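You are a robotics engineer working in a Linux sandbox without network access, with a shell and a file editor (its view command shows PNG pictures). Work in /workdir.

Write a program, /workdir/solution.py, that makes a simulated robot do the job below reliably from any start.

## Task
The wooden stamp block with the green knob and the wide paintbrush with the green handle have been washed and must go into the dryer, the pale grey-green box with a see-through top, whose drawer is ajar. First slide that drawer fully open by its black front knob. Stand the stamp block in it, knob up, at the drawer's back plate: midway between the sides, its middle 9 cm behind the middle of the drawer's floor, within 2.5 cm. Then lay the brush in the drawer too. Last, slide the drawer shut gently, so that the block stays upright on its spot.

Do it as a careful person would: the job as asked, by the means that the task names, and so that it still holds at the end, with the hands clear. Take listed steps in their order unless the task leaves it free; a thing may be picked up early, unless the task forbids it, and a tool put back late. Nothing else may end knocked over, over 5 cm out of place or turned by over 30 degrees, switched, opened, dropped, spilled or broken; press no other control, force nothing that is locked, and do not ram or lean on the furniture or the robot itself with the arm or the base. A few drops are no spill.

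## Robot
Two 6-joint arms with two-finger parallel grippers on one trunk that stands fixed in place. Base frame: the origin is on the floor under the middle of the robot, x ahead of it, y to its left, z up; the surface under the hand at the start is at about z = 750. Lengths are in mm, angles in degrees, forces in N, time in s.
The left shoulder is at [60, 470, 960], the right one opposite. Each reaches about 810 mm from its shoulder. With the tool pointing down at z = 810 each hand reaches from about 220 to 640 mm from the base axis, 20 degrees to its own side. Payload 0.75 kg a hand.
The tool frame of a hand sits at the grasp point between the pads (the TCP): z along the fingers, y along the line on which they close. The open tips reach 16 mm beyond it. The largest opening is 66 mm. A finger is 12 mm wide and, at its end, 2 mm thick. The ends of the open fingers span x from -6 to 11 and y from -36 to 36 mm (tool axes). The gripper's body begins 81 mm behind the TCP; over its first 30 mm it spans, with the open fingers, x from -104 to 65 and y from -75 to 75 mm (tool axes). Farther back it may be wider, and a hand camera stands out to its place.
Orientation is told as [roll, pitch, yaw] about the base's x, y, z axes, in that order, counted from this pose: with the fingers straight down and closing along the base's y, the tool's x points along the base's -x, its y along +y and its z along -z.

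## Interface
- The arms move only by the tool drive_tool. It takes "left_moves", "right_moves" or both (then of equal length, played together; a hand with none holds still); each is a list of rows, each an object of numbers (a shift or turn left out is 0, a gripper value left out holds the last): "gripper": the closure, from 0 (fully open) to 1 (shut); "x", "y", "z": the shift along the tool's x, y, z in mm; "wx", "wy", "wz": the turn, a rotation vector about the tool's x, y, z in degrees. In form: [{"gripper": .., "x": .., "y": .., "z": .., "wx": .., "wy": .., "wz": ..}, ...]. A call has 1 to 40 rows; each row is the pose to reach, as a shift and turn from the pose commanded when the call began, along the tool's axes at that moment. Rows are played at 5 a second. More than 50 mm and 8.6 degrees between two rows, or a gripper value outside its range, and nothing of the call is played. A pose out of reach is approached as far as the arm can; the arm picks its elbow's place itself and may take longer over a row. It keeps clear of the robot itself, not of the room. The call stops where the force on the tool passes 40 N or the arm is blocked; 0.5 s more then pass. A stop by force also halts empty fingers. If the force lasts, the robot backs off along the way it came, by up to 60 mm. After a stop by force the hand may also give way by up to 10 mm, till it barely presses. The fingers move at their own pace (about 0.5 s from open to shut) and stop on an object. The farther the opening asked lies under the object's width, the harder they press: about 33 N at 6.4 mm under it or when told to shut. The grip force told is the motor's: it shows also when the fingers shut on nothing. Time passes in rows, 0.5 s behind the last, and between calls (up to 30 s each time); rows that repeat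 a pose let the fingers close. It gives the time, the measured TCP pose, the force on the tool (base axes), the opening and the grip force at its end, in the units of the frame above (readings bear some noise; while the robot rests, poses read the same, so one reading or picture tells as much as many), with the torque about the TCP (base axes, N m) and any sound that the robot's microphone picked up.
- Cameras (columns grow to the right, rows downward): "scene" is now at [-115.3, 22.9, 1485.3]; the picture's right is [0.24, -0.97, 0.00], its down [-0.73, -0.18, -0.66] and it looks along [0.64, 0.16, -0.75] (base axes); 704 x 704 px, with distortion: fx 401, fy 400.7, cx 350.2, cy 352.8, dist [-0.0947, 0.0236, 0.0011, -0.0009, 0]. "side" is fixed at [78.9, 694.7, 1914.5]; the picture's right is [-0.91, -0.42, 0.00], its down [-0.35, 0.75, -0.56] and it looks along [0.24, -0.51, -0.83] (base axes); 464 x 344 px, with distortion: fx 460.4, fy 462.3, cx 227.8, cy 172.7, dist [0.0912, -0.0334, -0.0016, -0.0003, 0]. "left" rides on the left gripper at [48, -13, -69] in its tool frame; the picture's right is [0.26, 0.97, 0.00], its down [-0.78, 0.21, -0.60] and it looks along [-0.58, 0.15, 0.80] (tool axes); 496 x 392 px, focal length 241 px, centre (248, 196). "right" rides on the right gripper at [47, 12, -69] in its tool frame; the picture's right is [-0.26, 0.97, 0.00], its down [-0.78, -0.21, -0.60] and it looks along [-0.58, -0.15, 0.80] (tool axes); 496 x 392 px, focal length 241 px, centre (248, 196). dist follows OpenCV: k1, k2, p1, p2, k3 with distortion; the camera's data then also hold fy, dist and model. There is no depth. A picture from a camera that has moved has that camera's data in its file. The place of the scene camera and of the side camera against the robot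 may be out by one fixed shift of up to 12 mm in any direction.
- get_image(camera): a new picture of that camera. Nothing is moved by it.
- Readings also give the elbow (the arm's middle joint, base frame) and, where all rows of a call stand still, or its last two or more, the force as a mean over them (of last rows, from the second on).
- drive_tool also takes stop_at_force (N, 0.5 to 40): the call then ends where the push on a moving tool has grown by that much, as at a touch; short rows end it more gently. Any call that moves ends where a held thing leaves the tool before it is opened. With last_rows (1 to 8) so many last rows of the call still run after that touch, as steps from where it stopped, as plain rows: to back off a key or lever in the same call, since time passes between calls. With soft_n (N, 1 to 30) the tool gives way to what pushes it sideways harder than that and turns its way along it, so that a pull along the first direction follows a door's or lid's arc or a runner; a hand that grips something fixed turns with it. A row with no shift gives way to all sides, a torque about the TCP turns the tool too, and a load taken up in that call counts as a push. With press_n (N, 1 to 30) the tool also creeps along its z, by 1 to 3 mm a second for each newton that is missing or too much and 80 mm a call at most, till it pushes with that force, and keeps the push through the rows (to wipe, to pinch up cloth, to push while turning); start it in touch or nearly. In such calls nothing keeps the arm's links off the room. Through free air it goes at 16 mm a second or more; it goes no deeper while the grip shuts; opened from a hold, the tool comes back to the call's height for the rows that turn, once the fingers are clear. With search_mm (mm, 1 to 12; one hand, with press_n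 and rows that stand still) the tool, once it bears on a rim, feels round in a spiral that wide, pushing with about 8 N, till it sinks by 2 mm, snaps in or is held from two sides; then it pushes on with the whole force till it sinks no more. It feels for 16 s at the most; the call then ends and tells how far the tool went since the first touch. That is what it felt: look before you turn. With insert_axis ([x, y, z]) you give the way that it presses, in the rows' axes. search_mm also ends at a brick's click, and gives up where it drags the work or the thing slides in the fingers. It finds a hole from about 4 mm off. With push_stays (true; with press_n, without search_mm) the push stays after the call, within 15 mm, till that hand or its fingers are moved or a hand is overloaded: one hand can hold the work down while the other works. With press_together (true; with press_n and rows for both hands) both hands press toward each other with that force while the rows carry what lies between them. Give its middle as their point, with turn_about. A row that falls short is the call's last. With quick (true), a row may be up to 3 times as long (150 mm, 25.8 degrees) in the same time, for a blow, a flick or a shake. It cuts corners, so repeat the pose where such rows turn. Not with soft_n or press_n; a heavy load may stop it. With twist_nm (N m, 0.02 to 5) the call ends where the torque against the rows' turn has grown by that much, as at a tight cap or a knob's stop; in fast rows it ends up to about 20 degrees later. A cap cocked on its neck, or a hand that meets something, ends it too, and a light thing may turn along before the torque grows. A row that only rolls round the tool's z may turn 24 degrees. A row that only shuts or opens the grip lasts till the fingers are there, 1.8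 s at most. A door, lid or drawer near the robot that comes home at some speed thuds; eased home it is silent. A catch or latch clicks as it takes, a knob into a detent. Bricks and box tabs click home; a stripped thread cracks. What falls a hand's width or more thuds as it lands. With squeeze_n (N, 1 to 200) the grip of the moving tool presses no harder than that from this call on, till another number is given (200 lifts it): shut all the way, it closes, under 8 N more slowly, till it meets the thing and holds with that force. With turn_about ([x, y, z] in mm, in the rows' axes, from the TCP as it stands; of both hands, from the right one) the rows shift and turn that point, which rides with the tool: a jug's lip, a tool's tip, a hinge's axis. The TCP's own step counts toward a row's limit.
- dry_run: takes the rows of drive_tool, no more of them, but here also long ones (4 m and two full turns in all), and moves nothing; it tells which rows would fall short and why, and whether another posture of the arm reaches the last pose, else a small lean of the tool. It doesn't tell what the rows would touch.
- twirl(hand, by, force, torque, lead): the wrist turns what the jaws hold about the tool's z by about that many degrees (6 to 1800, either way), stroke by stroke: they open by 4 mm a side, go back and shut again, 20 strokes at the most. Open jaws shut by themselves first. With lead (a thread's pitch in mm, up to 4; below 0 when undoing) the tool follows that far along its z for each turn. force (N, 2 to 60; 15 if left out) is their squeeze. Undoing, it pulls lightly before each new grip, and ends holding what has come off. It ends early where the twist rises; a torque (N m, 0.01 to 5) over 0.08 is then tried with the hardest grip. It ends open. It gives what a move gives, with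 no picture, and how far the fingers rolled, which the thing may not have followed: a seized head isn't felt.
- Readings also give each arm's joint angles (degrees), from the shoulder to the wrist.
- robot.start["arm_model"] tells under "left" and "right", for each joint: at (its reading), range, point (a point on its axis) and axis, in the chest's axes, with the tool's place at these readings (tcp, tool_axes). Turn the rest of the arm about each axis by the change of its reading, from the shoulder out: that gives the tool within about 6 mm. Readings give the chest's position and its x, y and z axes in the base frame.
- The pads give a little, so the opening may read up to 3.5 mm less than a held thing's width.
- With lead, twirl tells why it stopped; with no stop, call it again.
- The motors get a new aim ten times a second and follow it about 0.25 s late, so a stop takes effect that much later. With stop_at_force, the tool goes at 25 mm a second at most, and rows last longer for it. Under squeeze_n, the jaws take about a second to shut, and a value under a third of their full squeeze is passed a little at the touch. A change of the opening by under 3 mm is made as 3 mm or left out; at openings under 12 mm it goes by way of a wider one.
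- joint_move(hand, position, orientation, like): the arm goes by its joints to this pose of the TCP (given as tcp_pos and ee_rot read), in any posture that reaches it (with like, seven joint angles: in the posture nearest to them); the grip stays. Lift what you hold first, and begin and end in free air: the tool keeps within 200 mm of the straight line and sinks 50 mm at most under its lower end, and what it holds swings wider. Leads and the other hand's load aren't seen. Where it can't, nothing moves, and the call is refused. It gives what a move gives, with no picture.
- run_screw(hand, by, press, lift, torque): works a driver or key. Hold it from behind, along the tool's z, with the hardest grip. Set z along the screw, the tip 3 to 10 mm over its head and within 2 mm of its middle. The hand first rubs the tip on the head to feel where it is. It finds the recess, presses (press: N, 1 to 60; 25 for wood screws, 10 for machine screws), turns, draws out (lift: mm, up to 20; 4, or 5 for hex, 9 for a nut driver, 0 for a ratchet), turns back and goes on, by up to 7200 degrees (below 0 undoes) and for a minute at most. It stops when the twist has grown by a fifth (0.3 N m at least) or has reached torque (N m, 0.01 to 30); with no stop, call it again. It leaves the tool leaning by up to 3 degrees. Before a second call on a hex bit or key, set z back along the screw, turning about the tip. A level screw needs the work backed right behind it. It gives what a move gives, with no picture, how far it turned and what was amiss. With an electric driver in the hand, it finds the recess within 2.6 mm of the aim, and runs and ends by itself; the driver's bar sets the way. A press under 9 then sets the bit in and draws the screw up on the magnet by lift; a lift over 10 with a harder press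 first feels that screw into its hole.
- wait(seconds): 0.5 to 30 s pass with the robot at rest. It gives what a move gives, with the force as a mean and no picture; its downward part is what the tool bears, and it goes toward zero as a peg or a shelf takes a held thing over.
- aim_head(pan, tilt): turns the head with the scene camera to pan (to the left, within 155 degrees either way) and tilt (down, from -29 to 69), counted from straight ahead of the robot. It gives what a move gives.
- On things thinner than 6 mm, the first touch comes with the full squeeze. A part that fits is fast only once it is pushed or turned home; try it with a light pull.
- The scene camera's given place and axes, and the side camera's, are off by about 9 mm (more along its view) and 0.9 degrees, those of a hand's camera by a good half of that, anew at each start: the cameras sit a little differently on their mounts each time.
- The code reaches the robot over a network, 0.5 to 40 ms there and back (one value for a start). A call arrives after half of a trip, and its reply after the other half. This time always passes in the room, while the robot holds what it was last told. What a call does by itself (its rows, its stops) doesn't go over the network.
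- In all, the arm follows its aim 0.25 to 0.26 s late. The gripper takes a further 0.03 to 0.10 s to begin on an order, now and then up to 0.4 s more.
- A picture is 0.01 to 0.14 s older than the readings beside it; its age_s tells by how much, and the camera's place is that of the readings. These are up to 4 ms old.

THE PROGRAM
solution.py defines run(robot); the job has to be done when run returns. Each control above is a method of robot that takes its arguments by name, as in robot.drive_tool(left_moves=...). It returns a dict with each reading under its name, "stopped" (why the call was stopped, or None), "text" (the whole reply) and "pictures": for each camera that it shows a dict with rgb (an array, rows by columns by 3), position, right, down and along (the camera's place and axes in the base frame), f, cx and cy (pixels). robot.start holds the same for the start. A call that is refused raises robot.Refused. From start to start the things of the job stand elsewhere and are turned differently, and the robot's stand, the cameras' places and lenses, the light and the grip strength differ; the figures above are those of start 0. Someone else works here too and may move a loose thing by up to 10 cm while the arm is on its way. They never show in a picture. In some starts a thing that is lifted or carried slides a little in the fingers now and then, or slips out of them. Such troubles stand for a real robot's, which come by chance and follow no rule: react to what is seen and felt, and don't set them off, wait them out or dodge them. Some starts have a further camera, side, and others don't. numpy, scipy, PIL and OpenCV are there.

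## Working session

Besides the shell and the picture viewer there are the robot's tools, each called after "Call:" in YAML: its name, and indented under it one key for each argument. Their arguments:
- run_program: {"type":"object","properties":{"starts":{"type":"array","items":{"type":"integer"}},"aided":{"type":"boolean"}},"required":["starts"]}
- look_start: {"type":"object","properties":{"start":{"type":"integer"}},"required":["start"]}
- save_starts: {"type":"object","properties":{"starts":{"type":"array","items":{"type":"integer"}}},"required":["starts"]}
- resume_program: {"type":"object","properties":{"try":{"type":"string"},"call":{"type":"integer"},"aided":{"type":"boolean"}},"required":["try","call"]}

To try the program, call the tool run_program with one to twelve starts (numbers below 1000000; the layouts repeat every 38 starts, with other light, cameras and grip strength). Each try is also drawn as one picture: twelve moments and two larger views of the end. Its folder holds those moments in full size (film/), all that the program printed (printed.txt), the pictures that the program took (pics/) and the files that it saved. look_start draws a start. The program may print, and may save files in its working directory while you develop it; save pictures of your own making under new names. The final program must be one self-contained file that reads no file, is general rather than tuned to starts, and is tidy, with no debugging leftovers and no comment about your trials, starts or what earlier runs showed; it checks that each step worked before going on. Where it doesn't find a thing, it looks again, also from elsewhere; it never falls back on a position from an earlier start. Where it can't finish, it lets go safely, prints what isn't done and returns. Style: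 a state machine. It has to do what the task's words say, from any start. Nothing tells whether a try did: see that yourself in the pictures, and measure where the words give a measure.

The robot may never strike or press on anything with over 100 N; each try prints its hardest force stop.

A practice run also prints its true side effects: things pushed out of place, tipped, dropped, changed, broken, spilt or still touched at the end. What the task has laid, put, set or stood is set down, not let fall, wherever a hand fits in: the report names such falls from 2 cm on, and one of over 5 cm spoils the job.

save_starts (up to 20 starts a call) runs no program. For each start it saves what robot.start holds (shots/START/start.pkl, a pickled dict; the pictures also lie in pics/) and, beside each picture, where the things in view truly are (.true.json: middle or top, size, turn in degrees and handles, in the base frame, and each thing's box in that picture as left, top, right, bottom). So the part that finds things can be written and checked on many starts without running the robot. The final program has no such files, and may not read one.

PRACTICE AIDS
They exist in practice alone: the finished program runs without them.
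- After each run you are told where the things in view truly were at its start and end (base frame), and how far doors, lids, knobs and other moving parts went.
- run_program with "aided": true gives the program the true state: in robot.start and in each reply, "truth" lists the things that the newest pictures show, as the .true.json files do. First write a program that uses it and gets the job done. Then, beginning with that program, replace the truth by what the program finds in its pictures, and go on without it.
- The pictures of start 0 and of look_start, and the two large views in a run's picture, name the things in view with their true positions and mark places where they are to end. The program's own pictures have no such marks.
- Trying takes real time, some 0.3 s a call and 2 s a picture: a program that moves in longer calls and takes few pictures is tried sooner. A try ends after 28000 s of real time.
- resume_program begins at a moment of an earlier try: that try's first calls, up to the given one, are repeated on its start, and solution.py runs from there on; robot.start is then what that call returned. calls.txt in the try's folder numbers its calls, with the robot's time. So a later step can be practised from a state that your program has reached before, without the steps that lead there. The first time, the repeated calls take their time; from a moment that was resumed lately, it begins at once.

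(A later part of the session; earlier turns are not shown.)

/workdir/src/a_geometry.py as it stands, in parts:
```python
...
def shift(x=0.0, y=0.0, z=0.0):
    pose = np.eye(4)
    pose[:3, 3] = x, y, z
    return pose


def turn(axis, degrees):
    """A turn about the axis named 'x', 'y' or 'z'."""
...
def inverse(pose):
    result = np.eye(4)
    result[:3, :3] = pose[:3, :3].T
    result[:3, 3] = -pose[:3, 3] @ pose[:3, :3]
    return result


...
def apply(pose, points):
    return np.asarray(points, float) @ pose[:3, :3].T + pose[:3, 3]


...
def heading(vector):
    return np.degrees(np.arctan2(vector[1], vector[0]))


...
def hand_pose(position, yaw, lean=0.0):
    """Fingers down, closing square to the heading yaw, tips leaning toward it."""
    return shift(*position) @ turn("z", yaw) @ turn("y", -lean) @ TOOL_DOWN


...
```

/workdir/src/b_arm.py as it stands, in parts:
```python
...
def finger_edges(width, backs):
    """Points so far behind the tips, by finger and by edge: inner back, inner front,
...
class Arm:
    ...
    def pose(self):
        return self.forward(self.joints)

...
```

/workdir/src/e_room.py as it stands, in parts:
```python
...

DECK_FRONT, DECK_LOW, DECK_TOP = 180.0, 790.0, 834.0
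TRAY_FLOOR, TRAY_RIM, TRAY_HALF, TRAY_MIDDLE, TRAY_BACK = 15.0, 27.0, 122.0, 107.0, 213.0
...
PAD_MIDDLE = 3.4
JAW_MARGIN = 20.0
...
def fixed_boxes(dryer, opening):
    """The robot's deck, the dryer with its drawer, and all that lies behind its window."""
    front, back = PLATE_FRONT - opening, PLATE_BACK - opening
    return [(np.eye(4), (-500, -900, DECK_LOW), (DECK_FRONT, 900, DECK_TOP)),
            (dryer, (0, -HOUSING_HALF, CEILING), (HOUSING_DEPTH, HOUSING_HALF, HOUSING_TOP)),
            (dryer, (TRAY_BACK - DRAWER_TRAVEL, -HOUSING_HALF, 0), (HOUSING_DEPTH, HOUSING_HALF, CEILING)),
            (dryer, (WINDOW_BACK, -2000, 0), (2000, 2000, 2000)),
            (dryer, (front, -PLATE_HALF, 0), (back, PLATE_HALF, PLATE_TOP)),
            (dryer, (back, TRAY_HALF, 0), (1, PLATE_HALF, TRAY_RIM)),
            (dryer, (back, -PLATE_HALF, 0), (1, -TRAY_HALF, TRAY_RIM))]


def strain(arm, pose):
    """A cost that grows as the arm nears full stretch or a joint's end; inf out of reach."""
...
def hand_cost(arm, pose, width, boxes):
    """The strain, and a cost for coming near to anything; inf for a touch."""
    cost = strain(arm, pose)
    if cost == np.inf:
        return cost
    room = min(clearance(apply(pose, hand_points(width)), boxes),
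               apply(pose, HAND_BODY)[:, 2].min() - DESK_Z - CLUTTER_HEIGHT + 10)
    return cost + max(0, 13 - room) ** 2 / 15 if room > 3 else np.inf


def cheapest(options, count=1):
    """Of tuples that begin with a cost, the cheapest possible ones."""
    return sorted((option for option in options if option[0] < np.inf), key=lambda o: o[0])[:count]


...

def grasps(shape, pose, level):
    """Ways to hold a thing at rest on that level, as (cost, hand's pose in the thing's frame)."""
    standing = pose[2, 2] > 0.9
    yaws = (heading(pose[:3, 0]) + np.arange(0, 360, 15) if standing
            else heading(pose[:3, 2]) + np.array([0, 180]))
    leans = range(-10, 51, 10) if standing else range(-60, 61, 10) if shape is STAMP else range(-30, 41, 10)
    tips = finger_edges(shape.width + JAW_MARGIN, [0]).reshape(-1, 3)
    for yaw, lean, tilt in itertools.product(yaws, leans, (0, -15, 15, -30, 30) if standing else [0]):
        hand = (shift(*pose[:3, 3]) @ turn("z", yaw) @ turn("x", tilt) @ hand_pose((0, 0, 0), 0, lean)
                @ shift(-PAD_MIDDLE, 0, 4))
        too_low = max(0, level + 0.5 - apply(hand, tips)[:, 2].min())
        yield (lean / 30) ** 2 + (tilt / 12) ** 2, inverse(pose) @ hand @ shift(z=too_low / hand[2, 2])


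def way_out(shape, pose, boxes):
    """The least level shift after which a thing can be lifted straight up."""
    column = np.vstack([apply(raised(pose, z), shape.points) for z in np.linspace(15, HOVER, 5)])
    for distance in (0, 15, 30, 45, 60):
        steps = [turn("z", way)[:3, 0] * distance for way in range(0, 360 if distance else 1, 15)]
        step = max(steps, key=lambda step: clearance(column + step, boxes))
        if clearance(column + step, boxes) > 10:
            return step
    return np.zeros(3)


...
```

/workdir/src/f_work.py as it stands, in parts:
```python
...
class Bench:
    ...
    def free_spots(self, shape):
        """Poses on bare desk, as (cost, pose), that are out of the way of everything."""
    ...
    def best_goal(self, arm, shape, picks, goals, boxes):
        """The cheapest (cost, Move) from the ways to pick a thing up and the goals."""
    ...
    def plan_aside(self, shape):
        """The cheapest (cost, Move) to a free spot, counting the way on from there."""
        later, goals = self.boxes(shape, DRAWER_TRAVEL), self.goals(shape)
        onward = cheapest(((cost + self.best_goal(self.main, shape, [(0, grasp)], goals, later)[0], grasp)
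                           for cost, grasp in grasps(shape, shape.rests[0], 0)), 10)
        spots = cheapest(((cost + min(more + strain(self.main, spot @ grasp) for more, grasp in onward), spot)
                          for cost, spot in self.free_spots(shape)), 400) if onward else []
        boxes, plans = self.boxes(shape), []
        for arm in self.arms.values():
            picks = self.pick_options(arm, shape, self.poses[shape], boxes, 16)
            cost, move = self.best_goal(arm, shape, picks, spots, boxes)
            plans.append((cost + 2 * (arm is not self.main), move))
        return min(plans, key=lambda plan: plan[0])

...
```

View /workdir/v/a.png

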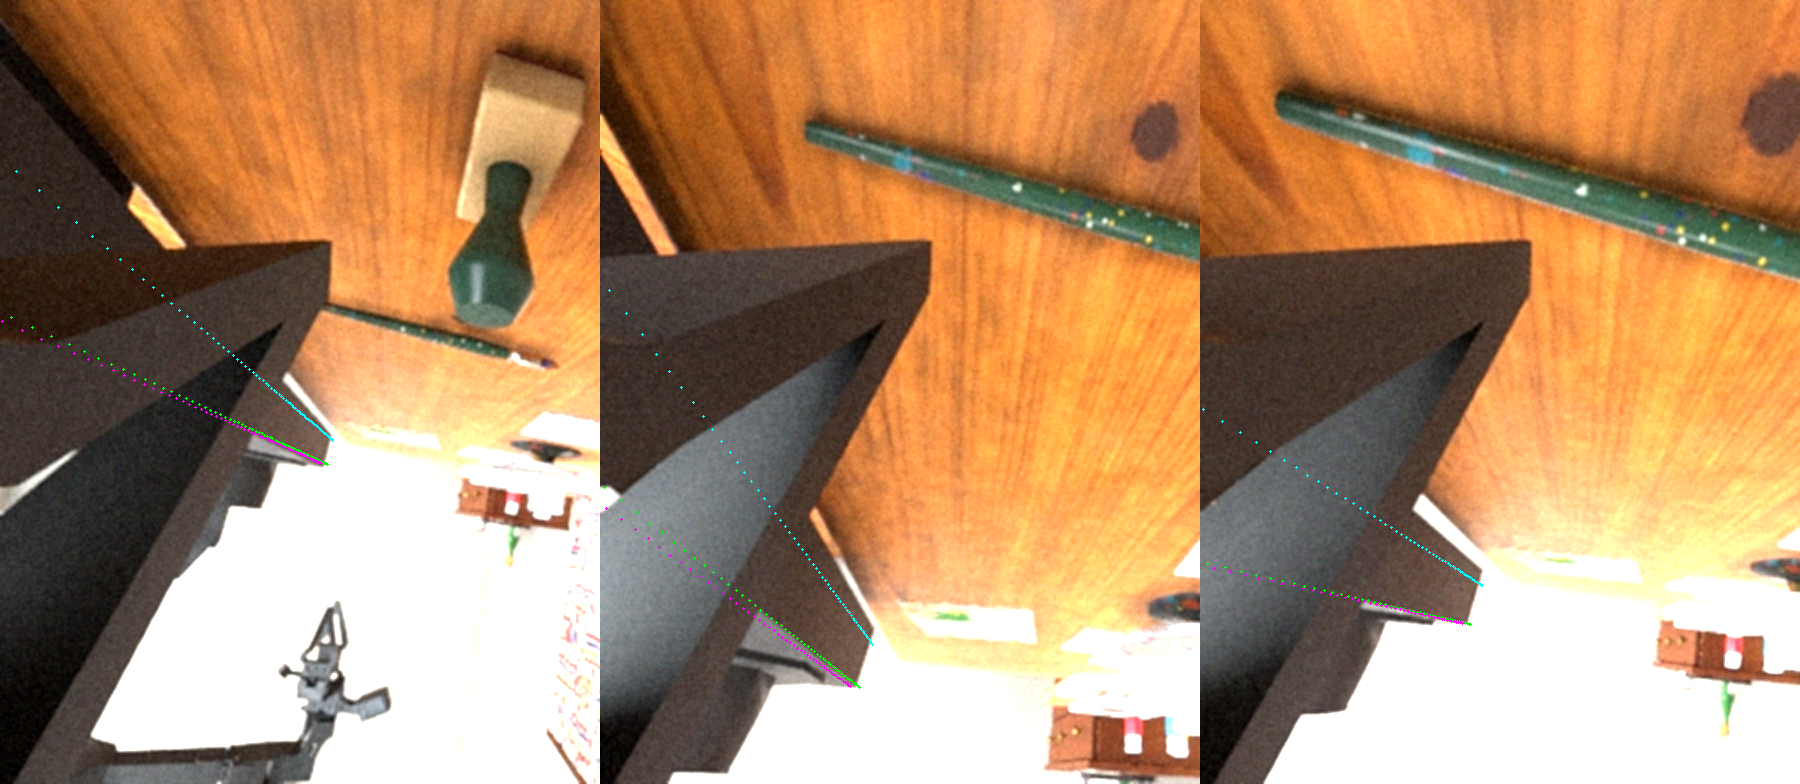

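View /workdir/v/b.png

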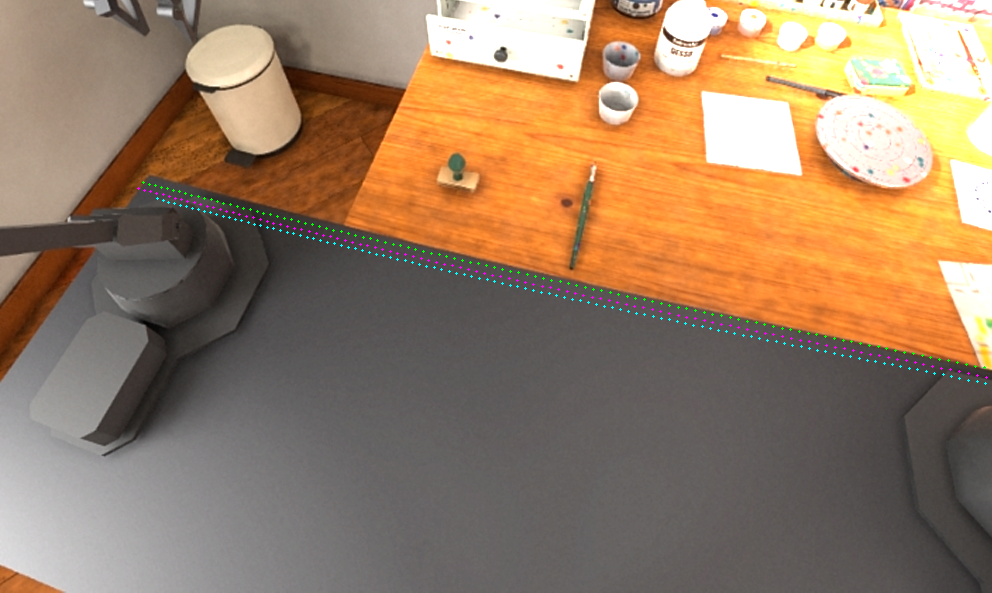

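```bash
cd /workdir && python3 - <<'EOF'
p='src/e_room.py'
s=open(p).read()
s=s.replace("DECK_FRONT, DECK_LOW, DECK_TOP = 180.0, 790.0, 834.0","DECK_FRONT, DECK_TOP = 180.0, 834.0").replace("(-500, -900, DECK_LOW)","(-500, -900, 0)")
s=s.replace('''    return cost + max(0, 13 - room) ** 2 / 15 if room > 3 else np.inf
''','''    return cost + max(0, 13 - room) ** 2 / 15 + 8 * max(0, 4 - room) if room > -4 else np.inf
''').replace("coming near to anything; inf for a touch.","coming near to anything; inf for a clash.")
i=s.index("def grasps"); j=s.index("def way_out")
s=s[:i]+'''def grasps(shape, pose, level):
    """Ways to hold a thing at rest on that level, as (cost, hand's pose in the thing's frame)."""
    if pose[2, 2] > 0.9:
        yaws, leans = heading(pose[:3, 0]) + np.arange(0, 360, 15), range(0, 51, 10)
        styles = [(0, -5)] + [(tilt, 4) for tilt in (0, -15, 15, -30, 30)]
    else:
        yaws, styles = heading(pose[:3, 2]) + np.array([0, 180]), [(0, 4)]
        leans = range(-60, 61, 10) if shape is STAMP else range(-30, 41, 10)
    tips = finger_edges(shape.width + JAW_MARGIN, [0]).reshape(-1, 3)
    for yaw, lean, (tilt, depth) in itertools.product(yaws, leans, styles):
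        hand = (shift(*pose[:3, 3]) @ turn("z", yaw) @ turn("x", tilt)
                @ hand_pose((0, 0, 0), 0, lean) @ shift(-PAD_MIDDLE, 0, depth))
        too_low = max(0, level + 0.5 - apply(hand, tips)[:, 2].min())
        yield ((lean / 30) ** 2 + (tilt / 12) ** 2 + (4 - depth) / 2,
               inverse(pose) @ hand @ shift(z=too_low / hand[2, 2]))


'''+s[j:]
open(p,'w').write(s)
p='src/f_work.py'
s=open(p).read()
s=s.replace('''        spots = cheapest(((cost + min(more + strain(self.main, spot @ grasp) for more, grasp in onward), spot)
                          for cost, spot in self.free_spots(shape)), 400) if onward else []
''','''        spots = cheapest(((self.best_goal(self.main, shape, onward, [spot], later)[0], spot[1])
                          for spot in self.free_spots(shape)), 400)
''')
open(p,'w').write(s)
EOF
cd dev; (python3 plan.py 2 4 12 > /tmp/a.txt &  python3 plan.py 27 32 35 > /tmp/b.txt; wait); cat /tmp/a.txt /tmp/b.txt
```

```text
 2 open lean 25 roll -10 | stamp 13.2 l->[-19.   0.] tilt 40/0 hd -12 | brush inf r->[-370. -180.] tilt 0/-0 hd 90 | brush 5.1 l->[-113.   16.] tilt 20/0 hd 90 | shut lean 40 roll -10 18s
 4 ASIDE brush 7.5 l->[-400. -210.] tilt 10/-0 hd 90; open lean 25 roll -10 | stamp 13.4 l->[-19.   0.] tilt 40/0 hd -12 | brush 5.1 l->[-113.   16.] tilt 20/0 hd 90 | shut lean 40 roll -10 15s
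12 open lean 20 roll 10 | stamp 92.9 l->[-220. -330.] tilt 20/0 hd -75 | stamp 3.3 l->[-13.   0.] tilt 30/0 hd -0 | brush 0.0 l->[-113.   16.] tilt 0/-0 hd -90 | shut lean 20 roll 10 78s
27 open lean 20 roll -30 | stamp 35.6 r->[-310.   60.] tilt 30/0 hd 0 | stamp 25.4 l->[-19.   0.] tilt 41/-30 hd 4 | brush inf r->[-370.   30.] tilt 10/0 hd -120 | brush 29.1 l->[-113.   16.] tilt 20/-0 hd 90 | shut lean 25 roll -30 22s
32 ASIDE brush 6.8 l->[-370. -210.] tilt 20/0 hd 90; open lean 25 roll -10 | stamp 13.5 l->[-19.   0.] tilt 40/0 hd -12 | brush 5.2 l->[-113.   16.] tilt 20/0 hd 90 | shut lean 40 roll -10 20sTraceback (most recent call last):
  File "/workdir/dev/plan.py", line 20, in <module>
    c,m=b.plan_aside(sh); o+=f' ASIDE {sh.name} {c:.1f} {desc(b,m)};'; b.poses[sh]=m.goal
                                                         ~~~~^^^^^
  File "/workdir/dev/plan.py", line 11, in desc
    h=inverse(b.dryer)@m.goal@m.grasp; g=inverse(b.dryer)@m.goal
                       ^^^^^^
AttributeError: 'NoneType' object has no attribute 'goal'
```

```bash
cd /workdir && ls && wc -l src/*.py dev/*.py && cat build.py && cat src/a_geometry.py src/b_arm.py
```

```text
ba0.py
build.py
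cal.pkl
dev
fit0.py
geo.py
kin.py
lib0.py
mont.py
pics
runs
shots
solution.py
src
start0
summ.py
t1.py
t2.py
t3.py
t4.py
t5.py
t6.py
t7.py
t8.py
t9.py
v
  101 src/a_geometry.py
  178 src/b_arm.py
  296 src/c_dryer.py
  155 src/d_things.py
  120 src/e_room.py
  318 src/f_work.py
   44 dev/lib.py
   22 dev/log.py
   28 dev/plan.py
   57 dev/probe1.py
   25 dev/s1.py
    9 dev/s2.py
   45 dev/s3.py
    4 dev/s4.py
   11 dev/s5.py
   14 dev/s6.py
    5 dev/s7.py
   19 dev/s8.py
   11 dev/s9.py
 1462 total
"""build.py [extra files...]: concatenates src/*.py and the extras into solution.py"""
import sys,glob
parts=sorted(glob.glob('/workdir/src/*.py'))+sys.argv[1:]
text='\n\n\n'.join(open(p).read().strip('\n') for p in parts)+'\n'
compile(text,'solution.py','exec')
open('/workdir/solution.py','w').write(text)
print(len(text.splitlines()),'lines')
import enum
import functools
import itertools
from dataclasses import dataclass

import cv2
import numpy as np
from scipy.ndimage import binary_dilation, binary_fill_holes, map_coordinates
from scipy.optimize import minimize


class Setback(Exception):
    """A step did not work; the state machine decides whether to try it again."""


# ---------------------------------------------------------------- geometry

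UP = np.array([0.0, 0.0, 1.0])
TOOL_DOWN = np.diag([-1.0, 1.0, -1.0, 1.0])


def shift(x=0.0, y=0.0, z=0.0):
    pose = np.eye(4)
    pose[:3, 3] = x, y, z
    return pose


def turn(axis, degrees):
    """A turn about the axis named 'x', 'y' or 'z'."""
    i, j = {"x": (1, 2), "y": (2, 0), "z": (0, 1)}[axis]
    cos, sin = np.cos(np.radians(degrees)), np.sin(np.radians(degrees))
    pose = np.eye(4)
    pose[i, i], pose[i, j], pose[j, i], pose[j, j] = cos, -sin, sin, cos
    return pose


def nudge(six):
    """The pose made of a shift (first three numbers) and a rotation vector."""
    pose = shift(*six[:3])
    pose[:3, :3] = cv2.Rodrigues(np.radians(np.array(six[3:], float)))[0]
    return pose


def inverse(pose):
    result = np.eye(4)
    result[:3, :3] = pose[:3, :3].T
    result[:3, 3] = -pose[:3, 3] @ pose[:3, :3]
    return result


def gap(start, end):
    """The six numbers for which start @ nudge(six) is end."""
    step = inverse(start) @ end
    r = step[:3, :3]
    axis = np.array([r[2, 1] - r[1, 2], r[0, 2] - r[2, 0], r[1, 0] - r[0, 1]]) / 2
    angle = np.arctan2(np.linalg.norm(axis), (np.trace(r) - 1) / 2)
    return np.r_[step[:3, 3], unit(axis) * np.degrees(angle)]


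def apply(pose, points):
    return np.asarray(points, float) @ pose[:3, :3].T + pose[:3, 3]


def unit(vectors):
    return vectors / (np.linalg.norm(vectors, axis=-1, keepdims=True) + 1e-12)


def heading(vector):
    return np.degrees(np.arctan2(vector[1], vector[0]))


def wrap(degrees, period=360):
    return (degrees + period / 2) % period - period / 2


def raised(pose, height):
    return shift(z=height) @ pose


def hand_pose(position, yaw, lean=0.0):
    """Fingers down, closing square to the heading yaw, tips leaning toward it."""
    return shift(*position) @ turn("z", yaw) @ turn("y", -lean) @ TOOL_DOWN


def solve(residuals, guess, soft=np.inf, rounds=4):
    """Gauss-Newton on residuals(x) -> (misfits, priors); misfits beyond soft count ever less.

    Returns x, the misfits and the information matrix.
    """
    x = np.array(guess, float)
    for _ in range(rounds):
        misfits, priors = residuals(x)
        values = np.r_[misfits, priors]
        slopes = np.array([np.concatenate(residuals(x + 0.01 * e)) - values
                           for e in np.eye(len(x))]) / 0.01
        weights = np.r_[1 / (1 + (misfits / soft) ** 2), np.ones(len(priors))]
        information = (slopes * weights) @ slopes.T
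        x -= np.linalg.solve(information + 1e-9 * np.eye(len(x)), (slopes * weights) @ values)
    return x, residuals(x)[0], information


# ---------------------------------------------------------------- the arms

UPPER_ARM = (59.5, 0.0, 300.0)
FOREARM = 300.0
WRIST_TO_TCP = 199.7
FINGER_TIP = 16.0
FULL_OPENING = 66.0
JOINT_LOW = np.array([-165, -90, 16, -165, 12, -168])
JOINT_HIGH = np.array([165, 67, 165, 165, 120, 168])
HAND_CAMERAS = {
    "left": ((47.6, -12.5, -69.5), (0.256, 0.967, 0.0), (-0.577, 0.153, 0.802)),
    "right": ((47.6, 12.5, -70.0), (-0.256, 0.967, 0.0), (-0.577, -0.153, 0.802)),
}


def camera_pose(position, right, along):
    along = unit(np.array(along, float))
    down = unit(np.cross(along, right))
    pose = shift(*position)
    pose[:3, :3] = np.c_[np.cross(down, along), down, along]
    return pose


def finger_edges(width, backs):
    """Points so far behind the tips, by finger and by edge: inner back, inner front,
    outer front, outer back (the front is the camera's side)."""
    backs = np.array(backs, float)
    rear, front = -0.3 - 0.34 * backs, 9.45 + 0.214 * backs
    inner, outer = width / 2 - 0.3 + 0.09 * backs, width / 2 + 1.4 + 0.405 * backs
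    return np.array([[np.c_[x, side * y, FINGER_TIP - backs]
                      for x, y in ((rear, inner), (front, inner), (front, outer), (rear, outer))]
                     for side in (1, -1)])


class Arm:
    """One arm. Its poses are true ones: the survey keeps the joints' offsets up to date."""

    def __init__(self, robot, side):
        self.robot, self.side = robot, side
        self.mirror = 1 if side == "right" else -1
        self.shoulder = (np.array(robot.start["chest position"])
                         + robot.start["arm_model"][side]["point"][1])
        self.offsets = np.zeros(6)
        self.mount = camera_pose(*HAND_CAMERAS[side])
        self.take(robot.start)
        self.aim, self.aim_known = self.read, False

    def take(self, reply):
        self.read = np.delete(reply[self.side + "_joint angles"], 2)
        self.width = reply[self.side + "_width"]

    @property
    def joints(self):
        return self.read + self.offsets

    @property
    def pose(self):
        return self.forward(self.joints)

    def forward(self, joints):
        waist, shoulder, elbow, twist, wrist, roll = joints
        return (shift(*self.shoulder) @ turn("z", self.mirror * waist) @ turn("y", shoulder)
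                @ shift(*UPPER_ARM) @ turn("y", elbow - 90) @ shift(FOREARM)
                @ turn("x", self.mirror * twist) @ turn("y", wrist)
                @ turn("x", self.mirror * roll) @ shift(WRIST_TO_TCP) @ turn("y", 90))

    def joints_for(self, pose):
        """The elbow-up joint angles for a pose, whatever their range; None if too far."""
        wrist = pose[:3, 3] - WRIST_TO_TCP * pose[:3, 2] - self.shoulder
        upper, span = np.linalg.norm(UPPER_ARM), np.linalg.norm(wrist)
        if not 100 < span < upper + FOREARM - 1:
            return None
        rise = np.arcsin(wrist[2] / span)
        at_shoulder = np.arccos((upper ** 2 + span ** 2 - FOREARM ** 2) / (2 * upper * span))
        at_wrist = np.arccos((FOREARM ** 2 + span ** 2 - upper ** 2) / (2 * FOREARM * span))
        waist, dip = heading(wrist), np.degrees(at_wrist - rise)
        shoulder = np.degrees(np.arctan2(UPPER_ARM[2], UPPER_ARM[0]) - rise - at_shoulder)
        r = turn("y", -dip) @ turn("z", -waist) @ pose @ turn("y", -90)
        twist, bend, roll = np.degrees([np.arctan2(r[1, 0], -r[2, 0]),
                                        np.arccos(np.clip(r[0, 0], -1, 1)),
                                        np.arctan2(r[0, 1], r[0, 2])])
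        return np.array([self.mirror * waist, shoulder, dip - shoulder + 90,
                         self.mirror * twist, bend, self.mirror * roll])

    def spare(self, pose):
        """How many degrees the tightest joint has left at a pose; below 0 out of reach."""
        joints = self.joints_for(pose)
        if joints is None:
            return -90.0
        read = joints - self.offsets
        return min((read - JOINT_LOW).min(), (JOINT_HIGH - read).min())

    def friction_band(self, read):
        """By how much the joints trail their aim when they have been rising and falling."""
        reach = np.hypot(*(apply(self.forward(read), (0, 0, -120)) - self.shoulder)[:2])
        return (np.array([-0.15, -0.45, -0.45, -0.15, -0.1, -0.2]),
                np.array([0.15, 0.0034 * reach, 0.45, 0.15, 0.35, 0.2]))

    def follow(self, path):
        """Runs through true joint angles, aiming ahead of each joint by its friction."""
        lag, before, aims = self.read - self.aim, self.read, []
        felt = lag if np.abs(path[-1] - self.joints).max() < 2.5 else np.zeros(6)
        for read in np.array(path) - self.offsets:
            rising, falling = self.friction_band(read)
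            lag = np.clip(lag - 3 * (read - before),
                          np.minimum(rising, felt), np.maximum(falling, felt))
            last = aims[-1] if aims else self.aim
            step = gap(self.forward(last), self.forward(read - lag))
            parts = 1 + int(max(np.linalg.norm(step[:3]) / 44, np.linalg.norm(step[3:]) / 7.5))
            aims.extend(np.linspace(last, read - lag, parts + 1)[1:])
            before = read
        while aims:
            start, rows = self.forward(self.aim), []
            while aims and len(rows) < 40:
                six = gap(start, self.forward(aims[0]))
                if np.linalg.norm(six[3:]) > 150:
                    break
                rows.append(dict(zip(("x", "y", "z", "wx", "wy", "wz"), six.tolist())))
                self.aim = aims.pop(0)
            self.play(rows)

    def play(self, rows, **options):
        reply = self.robot.drive_tool(**{self.side + "_moves": rows}, **options)
        self.take(reply)
        short = any("out of reach" in key for key in reply)
        if reply["stopped"] or short:
            self.aim, self.aim_known = self.read, False
            raise Setback(f"the {self.side} arm stopped: {reply['stopped'] or 'out of reach'}")

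    def renew_aim(self):
        """Rows count from the commanded pose, which only an absolute move makes known."""
        pose = self.forward(self.read) @ TOOL_DOWN
        angles = np.degrees([np.arctan2(pose[2, 1], pose[2, 2]), -np.arcsin(pose[2, 0]),
                             np.arctan2(pose[1, 0], pose[0, 0])])
        reply = self.robot.joint_move(hand=self.side, position=pose[:3, 3].tolist(),
                                      orientation=angles.tolist(),
                                      like=np.insert(self.read, 2, 0).tolist())
        self.aim, self.aim_known = self.read, True
        self.take(reply)

    def line(self, target, pace=25.0):
        """A straight move that eases in and out; pace is its longest row in mm."""
        start = self.pose
        six = gap(start, target)
        rows = 1.5 * max(np.linalg.norm(six[:3]) / pace, np.linalg.norm(six[3:]) / (pace / 4))
        path = [self.joints_for(start @ nudge(six * part)) for part in eased(rows)]
        if any(joints is None for joints in path):
            raise Setback(f"the {self.side} hand cannot reach that far")
        self.follow(path)

    def arc(self, end, hop, parts):
        """Joint angles along a move to end in which the shoulder lifts the hand by hop degrees."""
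        lift = np.outer(np.sqrt(np.abs(np.sin(np.pi * parts))), (0, -hop, 0, 0, 0, 0))
        return self.joints + np.outer(parts, end - self.joints) + lift

    def sweep(self, target, hop=0.0, pace=35.0):
        """A move by the joints that eases in and out."""
        end = self.joints_for(target)
        rows = 1.5 * max(np.linalg.norm(target[:3, 3] - self.pose[:3, 3]) / pace,
                         np.abs(end - self.joints).max() / (pace / 5)) + 20 * hop / pace
        self.follow(self.arc(end, hop, eased(rows)))

    def settle(self, target, within=1.5):
        """Takes up what friction has left of a move."""
        for _ in range(3):
            if np.linalg.norm(self.pose[:3, 3] - target[:3, 3]) < within:
                break
            self.line(target, 6)

    def grip(self, width, rows=3, **options):
        self.play([{"gripper": 1 - width / FULL_OPENING}] * rows, **options)


def eased(rows):
    t = np.linspace(0, 1, max(2, int(np.ceil(rows))) + 1)[1:]
    return t * t * (3 - 2 * t)
```

```bash
cd /workdir && cat src/c_dryer.py
```

```text
# ---------------------------------------------------------------- pictures

class View:
    """A picture with its lens and the camera's pose (x right, y down, z along)."""

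    def __init__(self, picture, arm=None):
        self.rgb, self.arm = picture["rgb"], arm
        self.smooth = cv2.GaussianBlur(self.rgb.astype(np.float32), (0, 0), 0.8)
        self.focal = np.array([picture["f"], picture.get("fy", picture["f"])])
        self.centre = np.array([picture["cx"], picture["cy"]]) - 0.5
        self.dist = np.array(picture.get("dist", np.zeros(5)), float)
        self.told = camera_pose(picture["position"], picture["right"], picture["along"])
        self.pose = self.told
        self.clear = np.ones(self.rgb.shape[:2], np.uint8)
        if arm:
            self.read, self.width = arm.read, arm.width

    def hide_fingers(self):
        for finger in finger_edges(self.width, (0, 35, 70, 95)):
            finger[2, 3] = finger[2, 2]
            outline = cv2.convexHull(self.project(finger.reshape(-1, 3), self.arm.mount)
                                     .round().astype(np.int32))
            cv2.fillConvexPoly(self.clear, outline, 0)
            cv2.polylines(self.clear, [outline], True, 0, 7)

    def project(self, points, pose=None):
        local = apply(inverse(self.pose if pose is None else pose), points)
        flat = np.clip(local[..., :2] / np.maximum(local[..., 2:], 1), -20, 20)
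        r2 = np.minimum((flat ** 2).sum(-1, keepdims=True), 3)
        k1, k2, p1, p2 = self.dist[:4]
        skew = np.array([p2, p1])
        flat = flat * (1 + k1 * r2 + k2 * r2 * r2 + 2 * (flat @ skew)[..., None]) + skew * r2
        return flat * self.focal + self.centre

    def rays(self, pixels):
        flat = (np.array(pixels, float).reshape(-1, 1, 2) - self.centre) / self.focal
        flat = cv2.undistortPoints(flat, np.eye(3), self.dist)[:, 0]
        return unit(np.c_[flat, np.ones(len(flat))]) @ self.pose[:3, :3].T

    def on_level(self, pixels, z):
        rays, eye = self.rays(pixels), self.pose[:3, 3]
        return eye + rays * (z - eye[2]) / np.minimum(rays[:, 2:], -0.01)

    def shows(self, pixels):
        """Which pixels lie in the picture and clear of the hand's own fingers."""
        size = np.array(self.clear.shape[::-1])
        index = np.clip(np.round(pixels), 0, size - 1).astype(int)
        inside = ((pixels > 2) & (pixels < size - 3)).all(-1)
        return inside & (self.clear[index[..., 1], index[..., 0]] > 0)


def sample(image, pixels):
    return map_coordinates(image, [pixels[..., 1], pixels[..., 0]], order=1, mode="nearest")


@dataclass
class Edges:
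    """Points on a model's edges, the edges' directions, and the way to their brighter side."""
    points: np.ndarray
    along: np.ndarray
    brighter: np.ndarray

    @classmethod
    def of(cls, lines):
        parts = [(np.linspace(a, b, count), np.tile(unit(np.subtract(b, a)), (count, 1)),
                  np.tile(brighter, (count, 1))) for a, b, brighter, count in lines]
        return cls(*(np.vstack(column) for column in zip(*parts)))

    def draw(self, view, pose):
        """The points' pixels, and the edges' normals there, toward the brighter side."""
        pixels = view.project(self.points, pose)
        normals = unit(view.project(self.points + self.along, pose) - pixels)[:, ::-1] * (-1, 1)
        toward = view.project(self.points + self.brighter, pose) - pixels
        return pixels, normals * np.sign((normals * toward).sum(1))[:, None]

    def match(self, view, image, pose, reach, least):
        """Per point: whether a step in brightness lies within reach, where, and its normal."""
        pixels, normals = self.draw(view, pose)
        steps = np.arange(-reach - 1, reach + 1.01, 0.5)
        profile = sample(image, pixels[:, None] + normals[:, None] * steps[:, None])
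        steps = steps[2:-2]
        rise = (profile[:, 4:] - profile[:, :-4]) / (profile.max(1)[:, None] + 25)
        rise *= 1 - 0.4 * (steps / reach) ** 2
        rows, best = np.arange(len(rise)), np.clip(rise.argmax(1), 1, len(steps) - 2)
        before, peak, after = (rise[rows, best + k] for k in (-1, 0, 1))
        fine = np.clip((before - after) / np.minimum(before - 2 * peak + after, -1e-9) / 2, -1, 1)
        return peak > least, pixels + normals * (steps[best] + fine / 2)[:, None], normals


# ---------------------------------------------------------------- the dryer
# The dryer's frame lies on the desk under the middle of the housing's front:
# x points into the housing, y to its left.

DESK_Z = 750.0
DRAWER_TRAVEL = 205.0
KNOB = np.array([-23.5, 0.0, 58.0])
KNOB_RADIUS = 12.0
PLATE_FRONT, PLATE_BACK, PLATE_HALF, PLATE_LOW, PLATE_TOP = -6.8, -1.0, 134.2, 9.6, 102.0
HOUSING_DEPTH, HOUSING_HALF, HOUSING_TOP = 270.0, 135.0, 104.0
WINDOW_FRONT, WINDOW_BACK, WINDOW_HALF = 21.0, 199.3, 114.1
PLATE_POINTS = 88


def dryer_edges(opening, eye):
    """The pale front plate's outline, then the edges of the housing's top, seen from eye."""
    front, back, top = PLATE_FRONT - opening, PLATE_BACK - opening, HOUSING_TOP
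    end = PLATE_HALF - 6
    lines = [((front, -end, PLATE_LOW), (front, end, PLATE_LOW), UP, 30),
             ((back, -end, PLATE_TOP), (back, end, PLATE_TOP), -UP, 30)]
    for side in (1, -1):
        x, y = back if eye[1] * side > PLATE_HALF else front, side * PLATE_HALF
        lines.append(((x, y, PLATE_LOW + 6), (x, y, PLATE_TOP - 6), (0, -side, 0), 14))
    for side in (1, -1):
        y = side * WINDOW_HALF
        lines.append(((WINDOW_FRONT + 6, y, top), (WINDOW_BACK - 6, y, top), (0, side, 0), 14))
        if eye[1] * side < HOUSING_HALF:
            y = side * HOUSING_HALF
            lines.append(((6, y, top), (HOUSING_DEPTH - 6, y, top), (0, -side, 0), 14))
    for x, z, brighter in ((0, PLATE_TOP, UP), (WINDOW_FRONT, top, (-1, 0, 0)),
                           (WINDOW_BACK, top, (1, 0, 0)), (HOUSING_DEPTH, top, (-1, 0, 0))):
        lines.append(((x, 6 - WINDOW_HALF, z), (x, WINDOW_HALF - 6, z), brighter, 14))
    return Edges.of(lines)


def match_dryer(view, pose, opening, reach):
    """Matches the dryer's edges for a camera at pose in the dryer's frame."""
    eye = pose[:3, 3]
    edges = dryer_edges(opening, eye)
    found, pixels, normals = edges.match(view, view.smooth[..., 2], pose, reach, 0.04)
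    on_plate = np.arange(len(found)) < PLATE_POINTS
    part = (-opening - 3 - eye[0]) / (edges.points[:, 0] - eye[0] + 1e-9)
    crossing = eye + (edges.points - eye) * part[:, None]
    hidden = (~on_plate & (part > 0) & (part < 1) & (np.abs(crossing[:, 1]) < PLATE_HALF)
              & (crossing[:, 2] < PLATE_TOP + 5))
    shown = view.shows(view.project(edges.points, pose)) & ~hidden
    use = found & shown
    return edges.points[use], pixels[use], normals[use], on_plate[use], shown.sum()


@dataclass
class Sighting:
    """The dryer as one picture shows it."""
    view: View
    pose: np.ndarray      # the camera in the dryer's frame
    opening: float
    weight: np.ndarray    # whitens a gap from that pose
    plate_hits: int
    housing_hits: int
    share: float          # of the edge points in sight, those that fit


def fit_dryer(view, guess, opening, doubt, reaches, start=np.zeros(7)):
    """Fits the camera's pose and the drawer's opening; doubt is (mm, degrees, mm of opening)."""
    spread, x = np.repeat(doubt, (3, 3, 1)), start
    for reach in reaches:
        points, pixels, normals, on_plate, shown = match_dryer(
            view, guess @ nudge(x[:6]), opening + x[6], reach)
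        if len(points) < 30:
            return None
        points[on_plate, 0] += x[6]

        def residuals(x):
            moved = points - np.outer(on_plate, (x[6], 0, 0))
            misses = view.project(moved, guess @ nudge(x[:6])) - pixels
            return (misses * normals).sum(1), x / spread

        x, misfits, information = solve(residuals, x, reach / 4, 3)
    hits = np.abs(misfits) < 0.8
    slack = np.diag(np.repeat((1.2, 0.15), 3) ** 2)
    weight = np.linalg.cholesky(np.linalg.inv(2 * np.linalg.inv(information)[:6, :6] + slack)).T
    return Sighting(view, guess @ nudge(x[:6]), opening + x[6], weight,
                    hits[on_plate].sum(), hits[~on_plate].sum(), hits.sum() / shown)


def dark_spots(view, radius):
    """Pixels at which a dark disc of that radius lies on a pale ground, the clearest first."""
    size = int(radius * 2.2) + 1
    distance = np.hypot(*np.mgrid[-size:size + 1, -size:size + 1]) / radius
    disc, ring = (distance < 0.75) * 1.0, ((distance > 1.4) & (distance < 2.1)) * 1.0
    score = (cv2.filter2D(view.smooth[..., 2], -1, ring / ring.sum())
             - 1.4 * cv2.filter2D(view.smooth.max(2), -1, disc / disc.sum())) * view.clear
    peaks = np.argwhere((score == cv2.dilate(score, np.ones((size, size)))) & (score > 5))
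    return peaks[np.argsort(-score[tuple(peaks.T)])][:, ::-1].astype(float)


def best_sighting(sightings):
    good = [s for s in sightings
            if s and s.plate_hits >= 35 and s.housing_hits >= 20 and s.share > 0.55]
    return max(good, key=lambda s: s.plate_hits + s.housing_hits, default=None)


def search_dryer(view):
    """Looks all over a picture from the head for the black knob within the dryer's edges."""
    spots = dark_spots(view, KNOB_RADIUS * view.focal[0] / 950)
    knobs = view.on_level(spots, DESK_Z + KNOB[2]) if len(spots) else []
    trials = []
    for knob in [knob for knob in knobs if np.hypot(*knob[:2]) < 1100][:8]:
        facing = heading(knob - view.pose[:3, 3])
        for yaw, opening in itertools.product(facing + np.arange(-72, 73, 4), range(10, 210, 20)):
            dryer = shift(*knob) @ turn("z", yaw) @ shift(*(-KNOB + (opening, 0, 0)))
            guess = inverse(dryer) @ view.pose
            trials.append((len(match_dryer(view, guess, opening, 2.5)[0]), guess, opening))
    trials.sort(key=lambda trial: -trial[0])
    return best_sighting(fit_dryer(view, guess, opening, (30, 3, 30), (6, 4, 3, 2, 2))
                         for _, guess, opening in trials[:12])


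def sight_dryer(view, dryer, opening, opening_doubt=3.0):
    """Finds the dryer in a picture whose camera may be several degrees off."""
    guess = inverse(dryer) @ view.pose
    knob = apply(inverse(guess), KNOB - (opening, 0, 0))
    starts = [np.zeros(7)]
    spots = dark_spots(view, KNOB_RADIUS * view.focal[0] / np.linalg.norm(knob))
    rays = view.rays(spots) @ view.pose[:3, :3] if len(spots) else []
    for ray in [ray for ray in rays if ray @ unit(knob) > np.cos(np.radians(16))][:2]:
        onto = np.degrees(np.cross(ray, unit(knob)))
        for roll, nearer in itertools.product((0, -5, 5), (0, -18, 18)):
            starts.append(np.r_[unit(knob) * nearer, onto + unit(knob) * roll, 0])
    return best_sighting(fit_dryer(view, guess, opening, (20, 6, opening_doubt),
                                   (9, 6, 4, 3, 2.5), start) for start in starts)


# ---------------------------------------------------------------- self-calibration

def fit_mount(views):
    """The hand camera's pose on the tool, from the open fingers: they stay dark in all views."""
    view, nominal = views[0], camera_pose(*HAND_CAMERAS[views[0].arm.side])
    brightest = np.max([other.smooth.max(2) for other in views], axis=0)
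    lines = []
    for side, finger in zip((1, -1), finger_edges(view.width, (0, 3, 35, 50))):
        tip = np.linspace(finger[0, 0], finger[1, 0], 6)
        lines += [(finger[0, 1], finger[0, 3], (-1, 0, 0), 16), (tip[1], tip[4], UP, 6),
                  (finger[2, 1], finger[2, 2], (0, side, 0), 12)]
    edges = Edges.of(lines)

    def contrast(step):
        pixels, normals = edges.draw(view, nominal @ shift(*step))
        return np.log((sample(brightest, pixels + 5 * normals) + 20)
                      / (sample(brightest, pixels - 5 * normals) + 20)).mean()

    x = np.r_[max(itertools.product(np.arange(-17.5, 18, 2.5), repeat=3), key=contrast), 0, 0, 0]
    for reach in (8, 5, 3):
        found, pixels, normals = edges.match(view, brightest, nominal @ nudge(x), reach, 0.1)

        def residuals(x):
            misses = view.project(edges.points, nominal @ nudge(x)) - pixels
            return 2 * (misses * normals).sum(1)[found], x / (8, 8, 8, 0.35, 0.35, 0.35)

        x, misfits, _ = solve(residuals, x, reach / 2)
    if (np.abs(misfits) < 1.5).sum() < 0.75 * len(found):
        raise Setback("the hand camera does not show its fingers clearly")
    return nominal @ nudge(x)


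class Survey:
    """Ties the arms, the cameras and the dryer together from all sightings of the dryer.

    Its values: the dryer's place and yaw, the head camera's error, and per arm the joints'
    offsets and what is left of the hand camera's error.
    """

    ARM_PARTS = {"left": slice(10, 22), "right": slice(22, 34)}
    SPREAD = np.r_[50, 50, 1.5, 10, 9, 9, 9, 0.6, 0.6, 0.6,
                   np.tile([0.8, 0.8, 1.0, 2.5, 2.5, 2.5, 0.5, 0.5, 0.5, 0.25, 0.25, 0.25], 2)]

    def __init__(self, arms):
        self.arms, self.sightings = arms, []
        self.origin = np.eye(4)
        self.values = np.zeros(len(self.SPREAD))

    def dryer(self, values=None):
        x, y, z, yaw = (self.values if values is None else values)[:4]
        return self.origin @ shift(x, y, z) @ turn("z", yaw)

    def camera(self, view, values=None):
        values = self.values if values is None else values
        if not view.arm:
            return view.told @ nudge(values[4:10])
        errors = values[self.ARM_PARTS[view.arm.side]]
        return view.arm.forward(view.read + errors[:6]) @ view.arm.mount @ nudge(errors[6:])

    def add(self, sighting):
        if not self.sightings:
            seen = sighting.view.pose @ inverse(sighting.pose)
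            self.origin = shift(*seen[:2, 3], DESK_Z) @ turn("z", heading(seen[:3, 0]))
        self.sightings.append(sighting)

        def residuals(values):
            back = inverse(self.dryer(values))
            misfits = [s.weight @ gap(s.pose, back @ self.camera(s.view, values))
                       for s in self.sightings]
            return np.concatenate(misfits), values / self.SPREAD

        self.values = solve(residuals, solve(residuals, self.values, rounds=2)[0], 2.5, 2)[0]
        for side, arm in self.arms.items():
            arm.offsets = self.values[self.ARM_PARTS[side]][:6]
```

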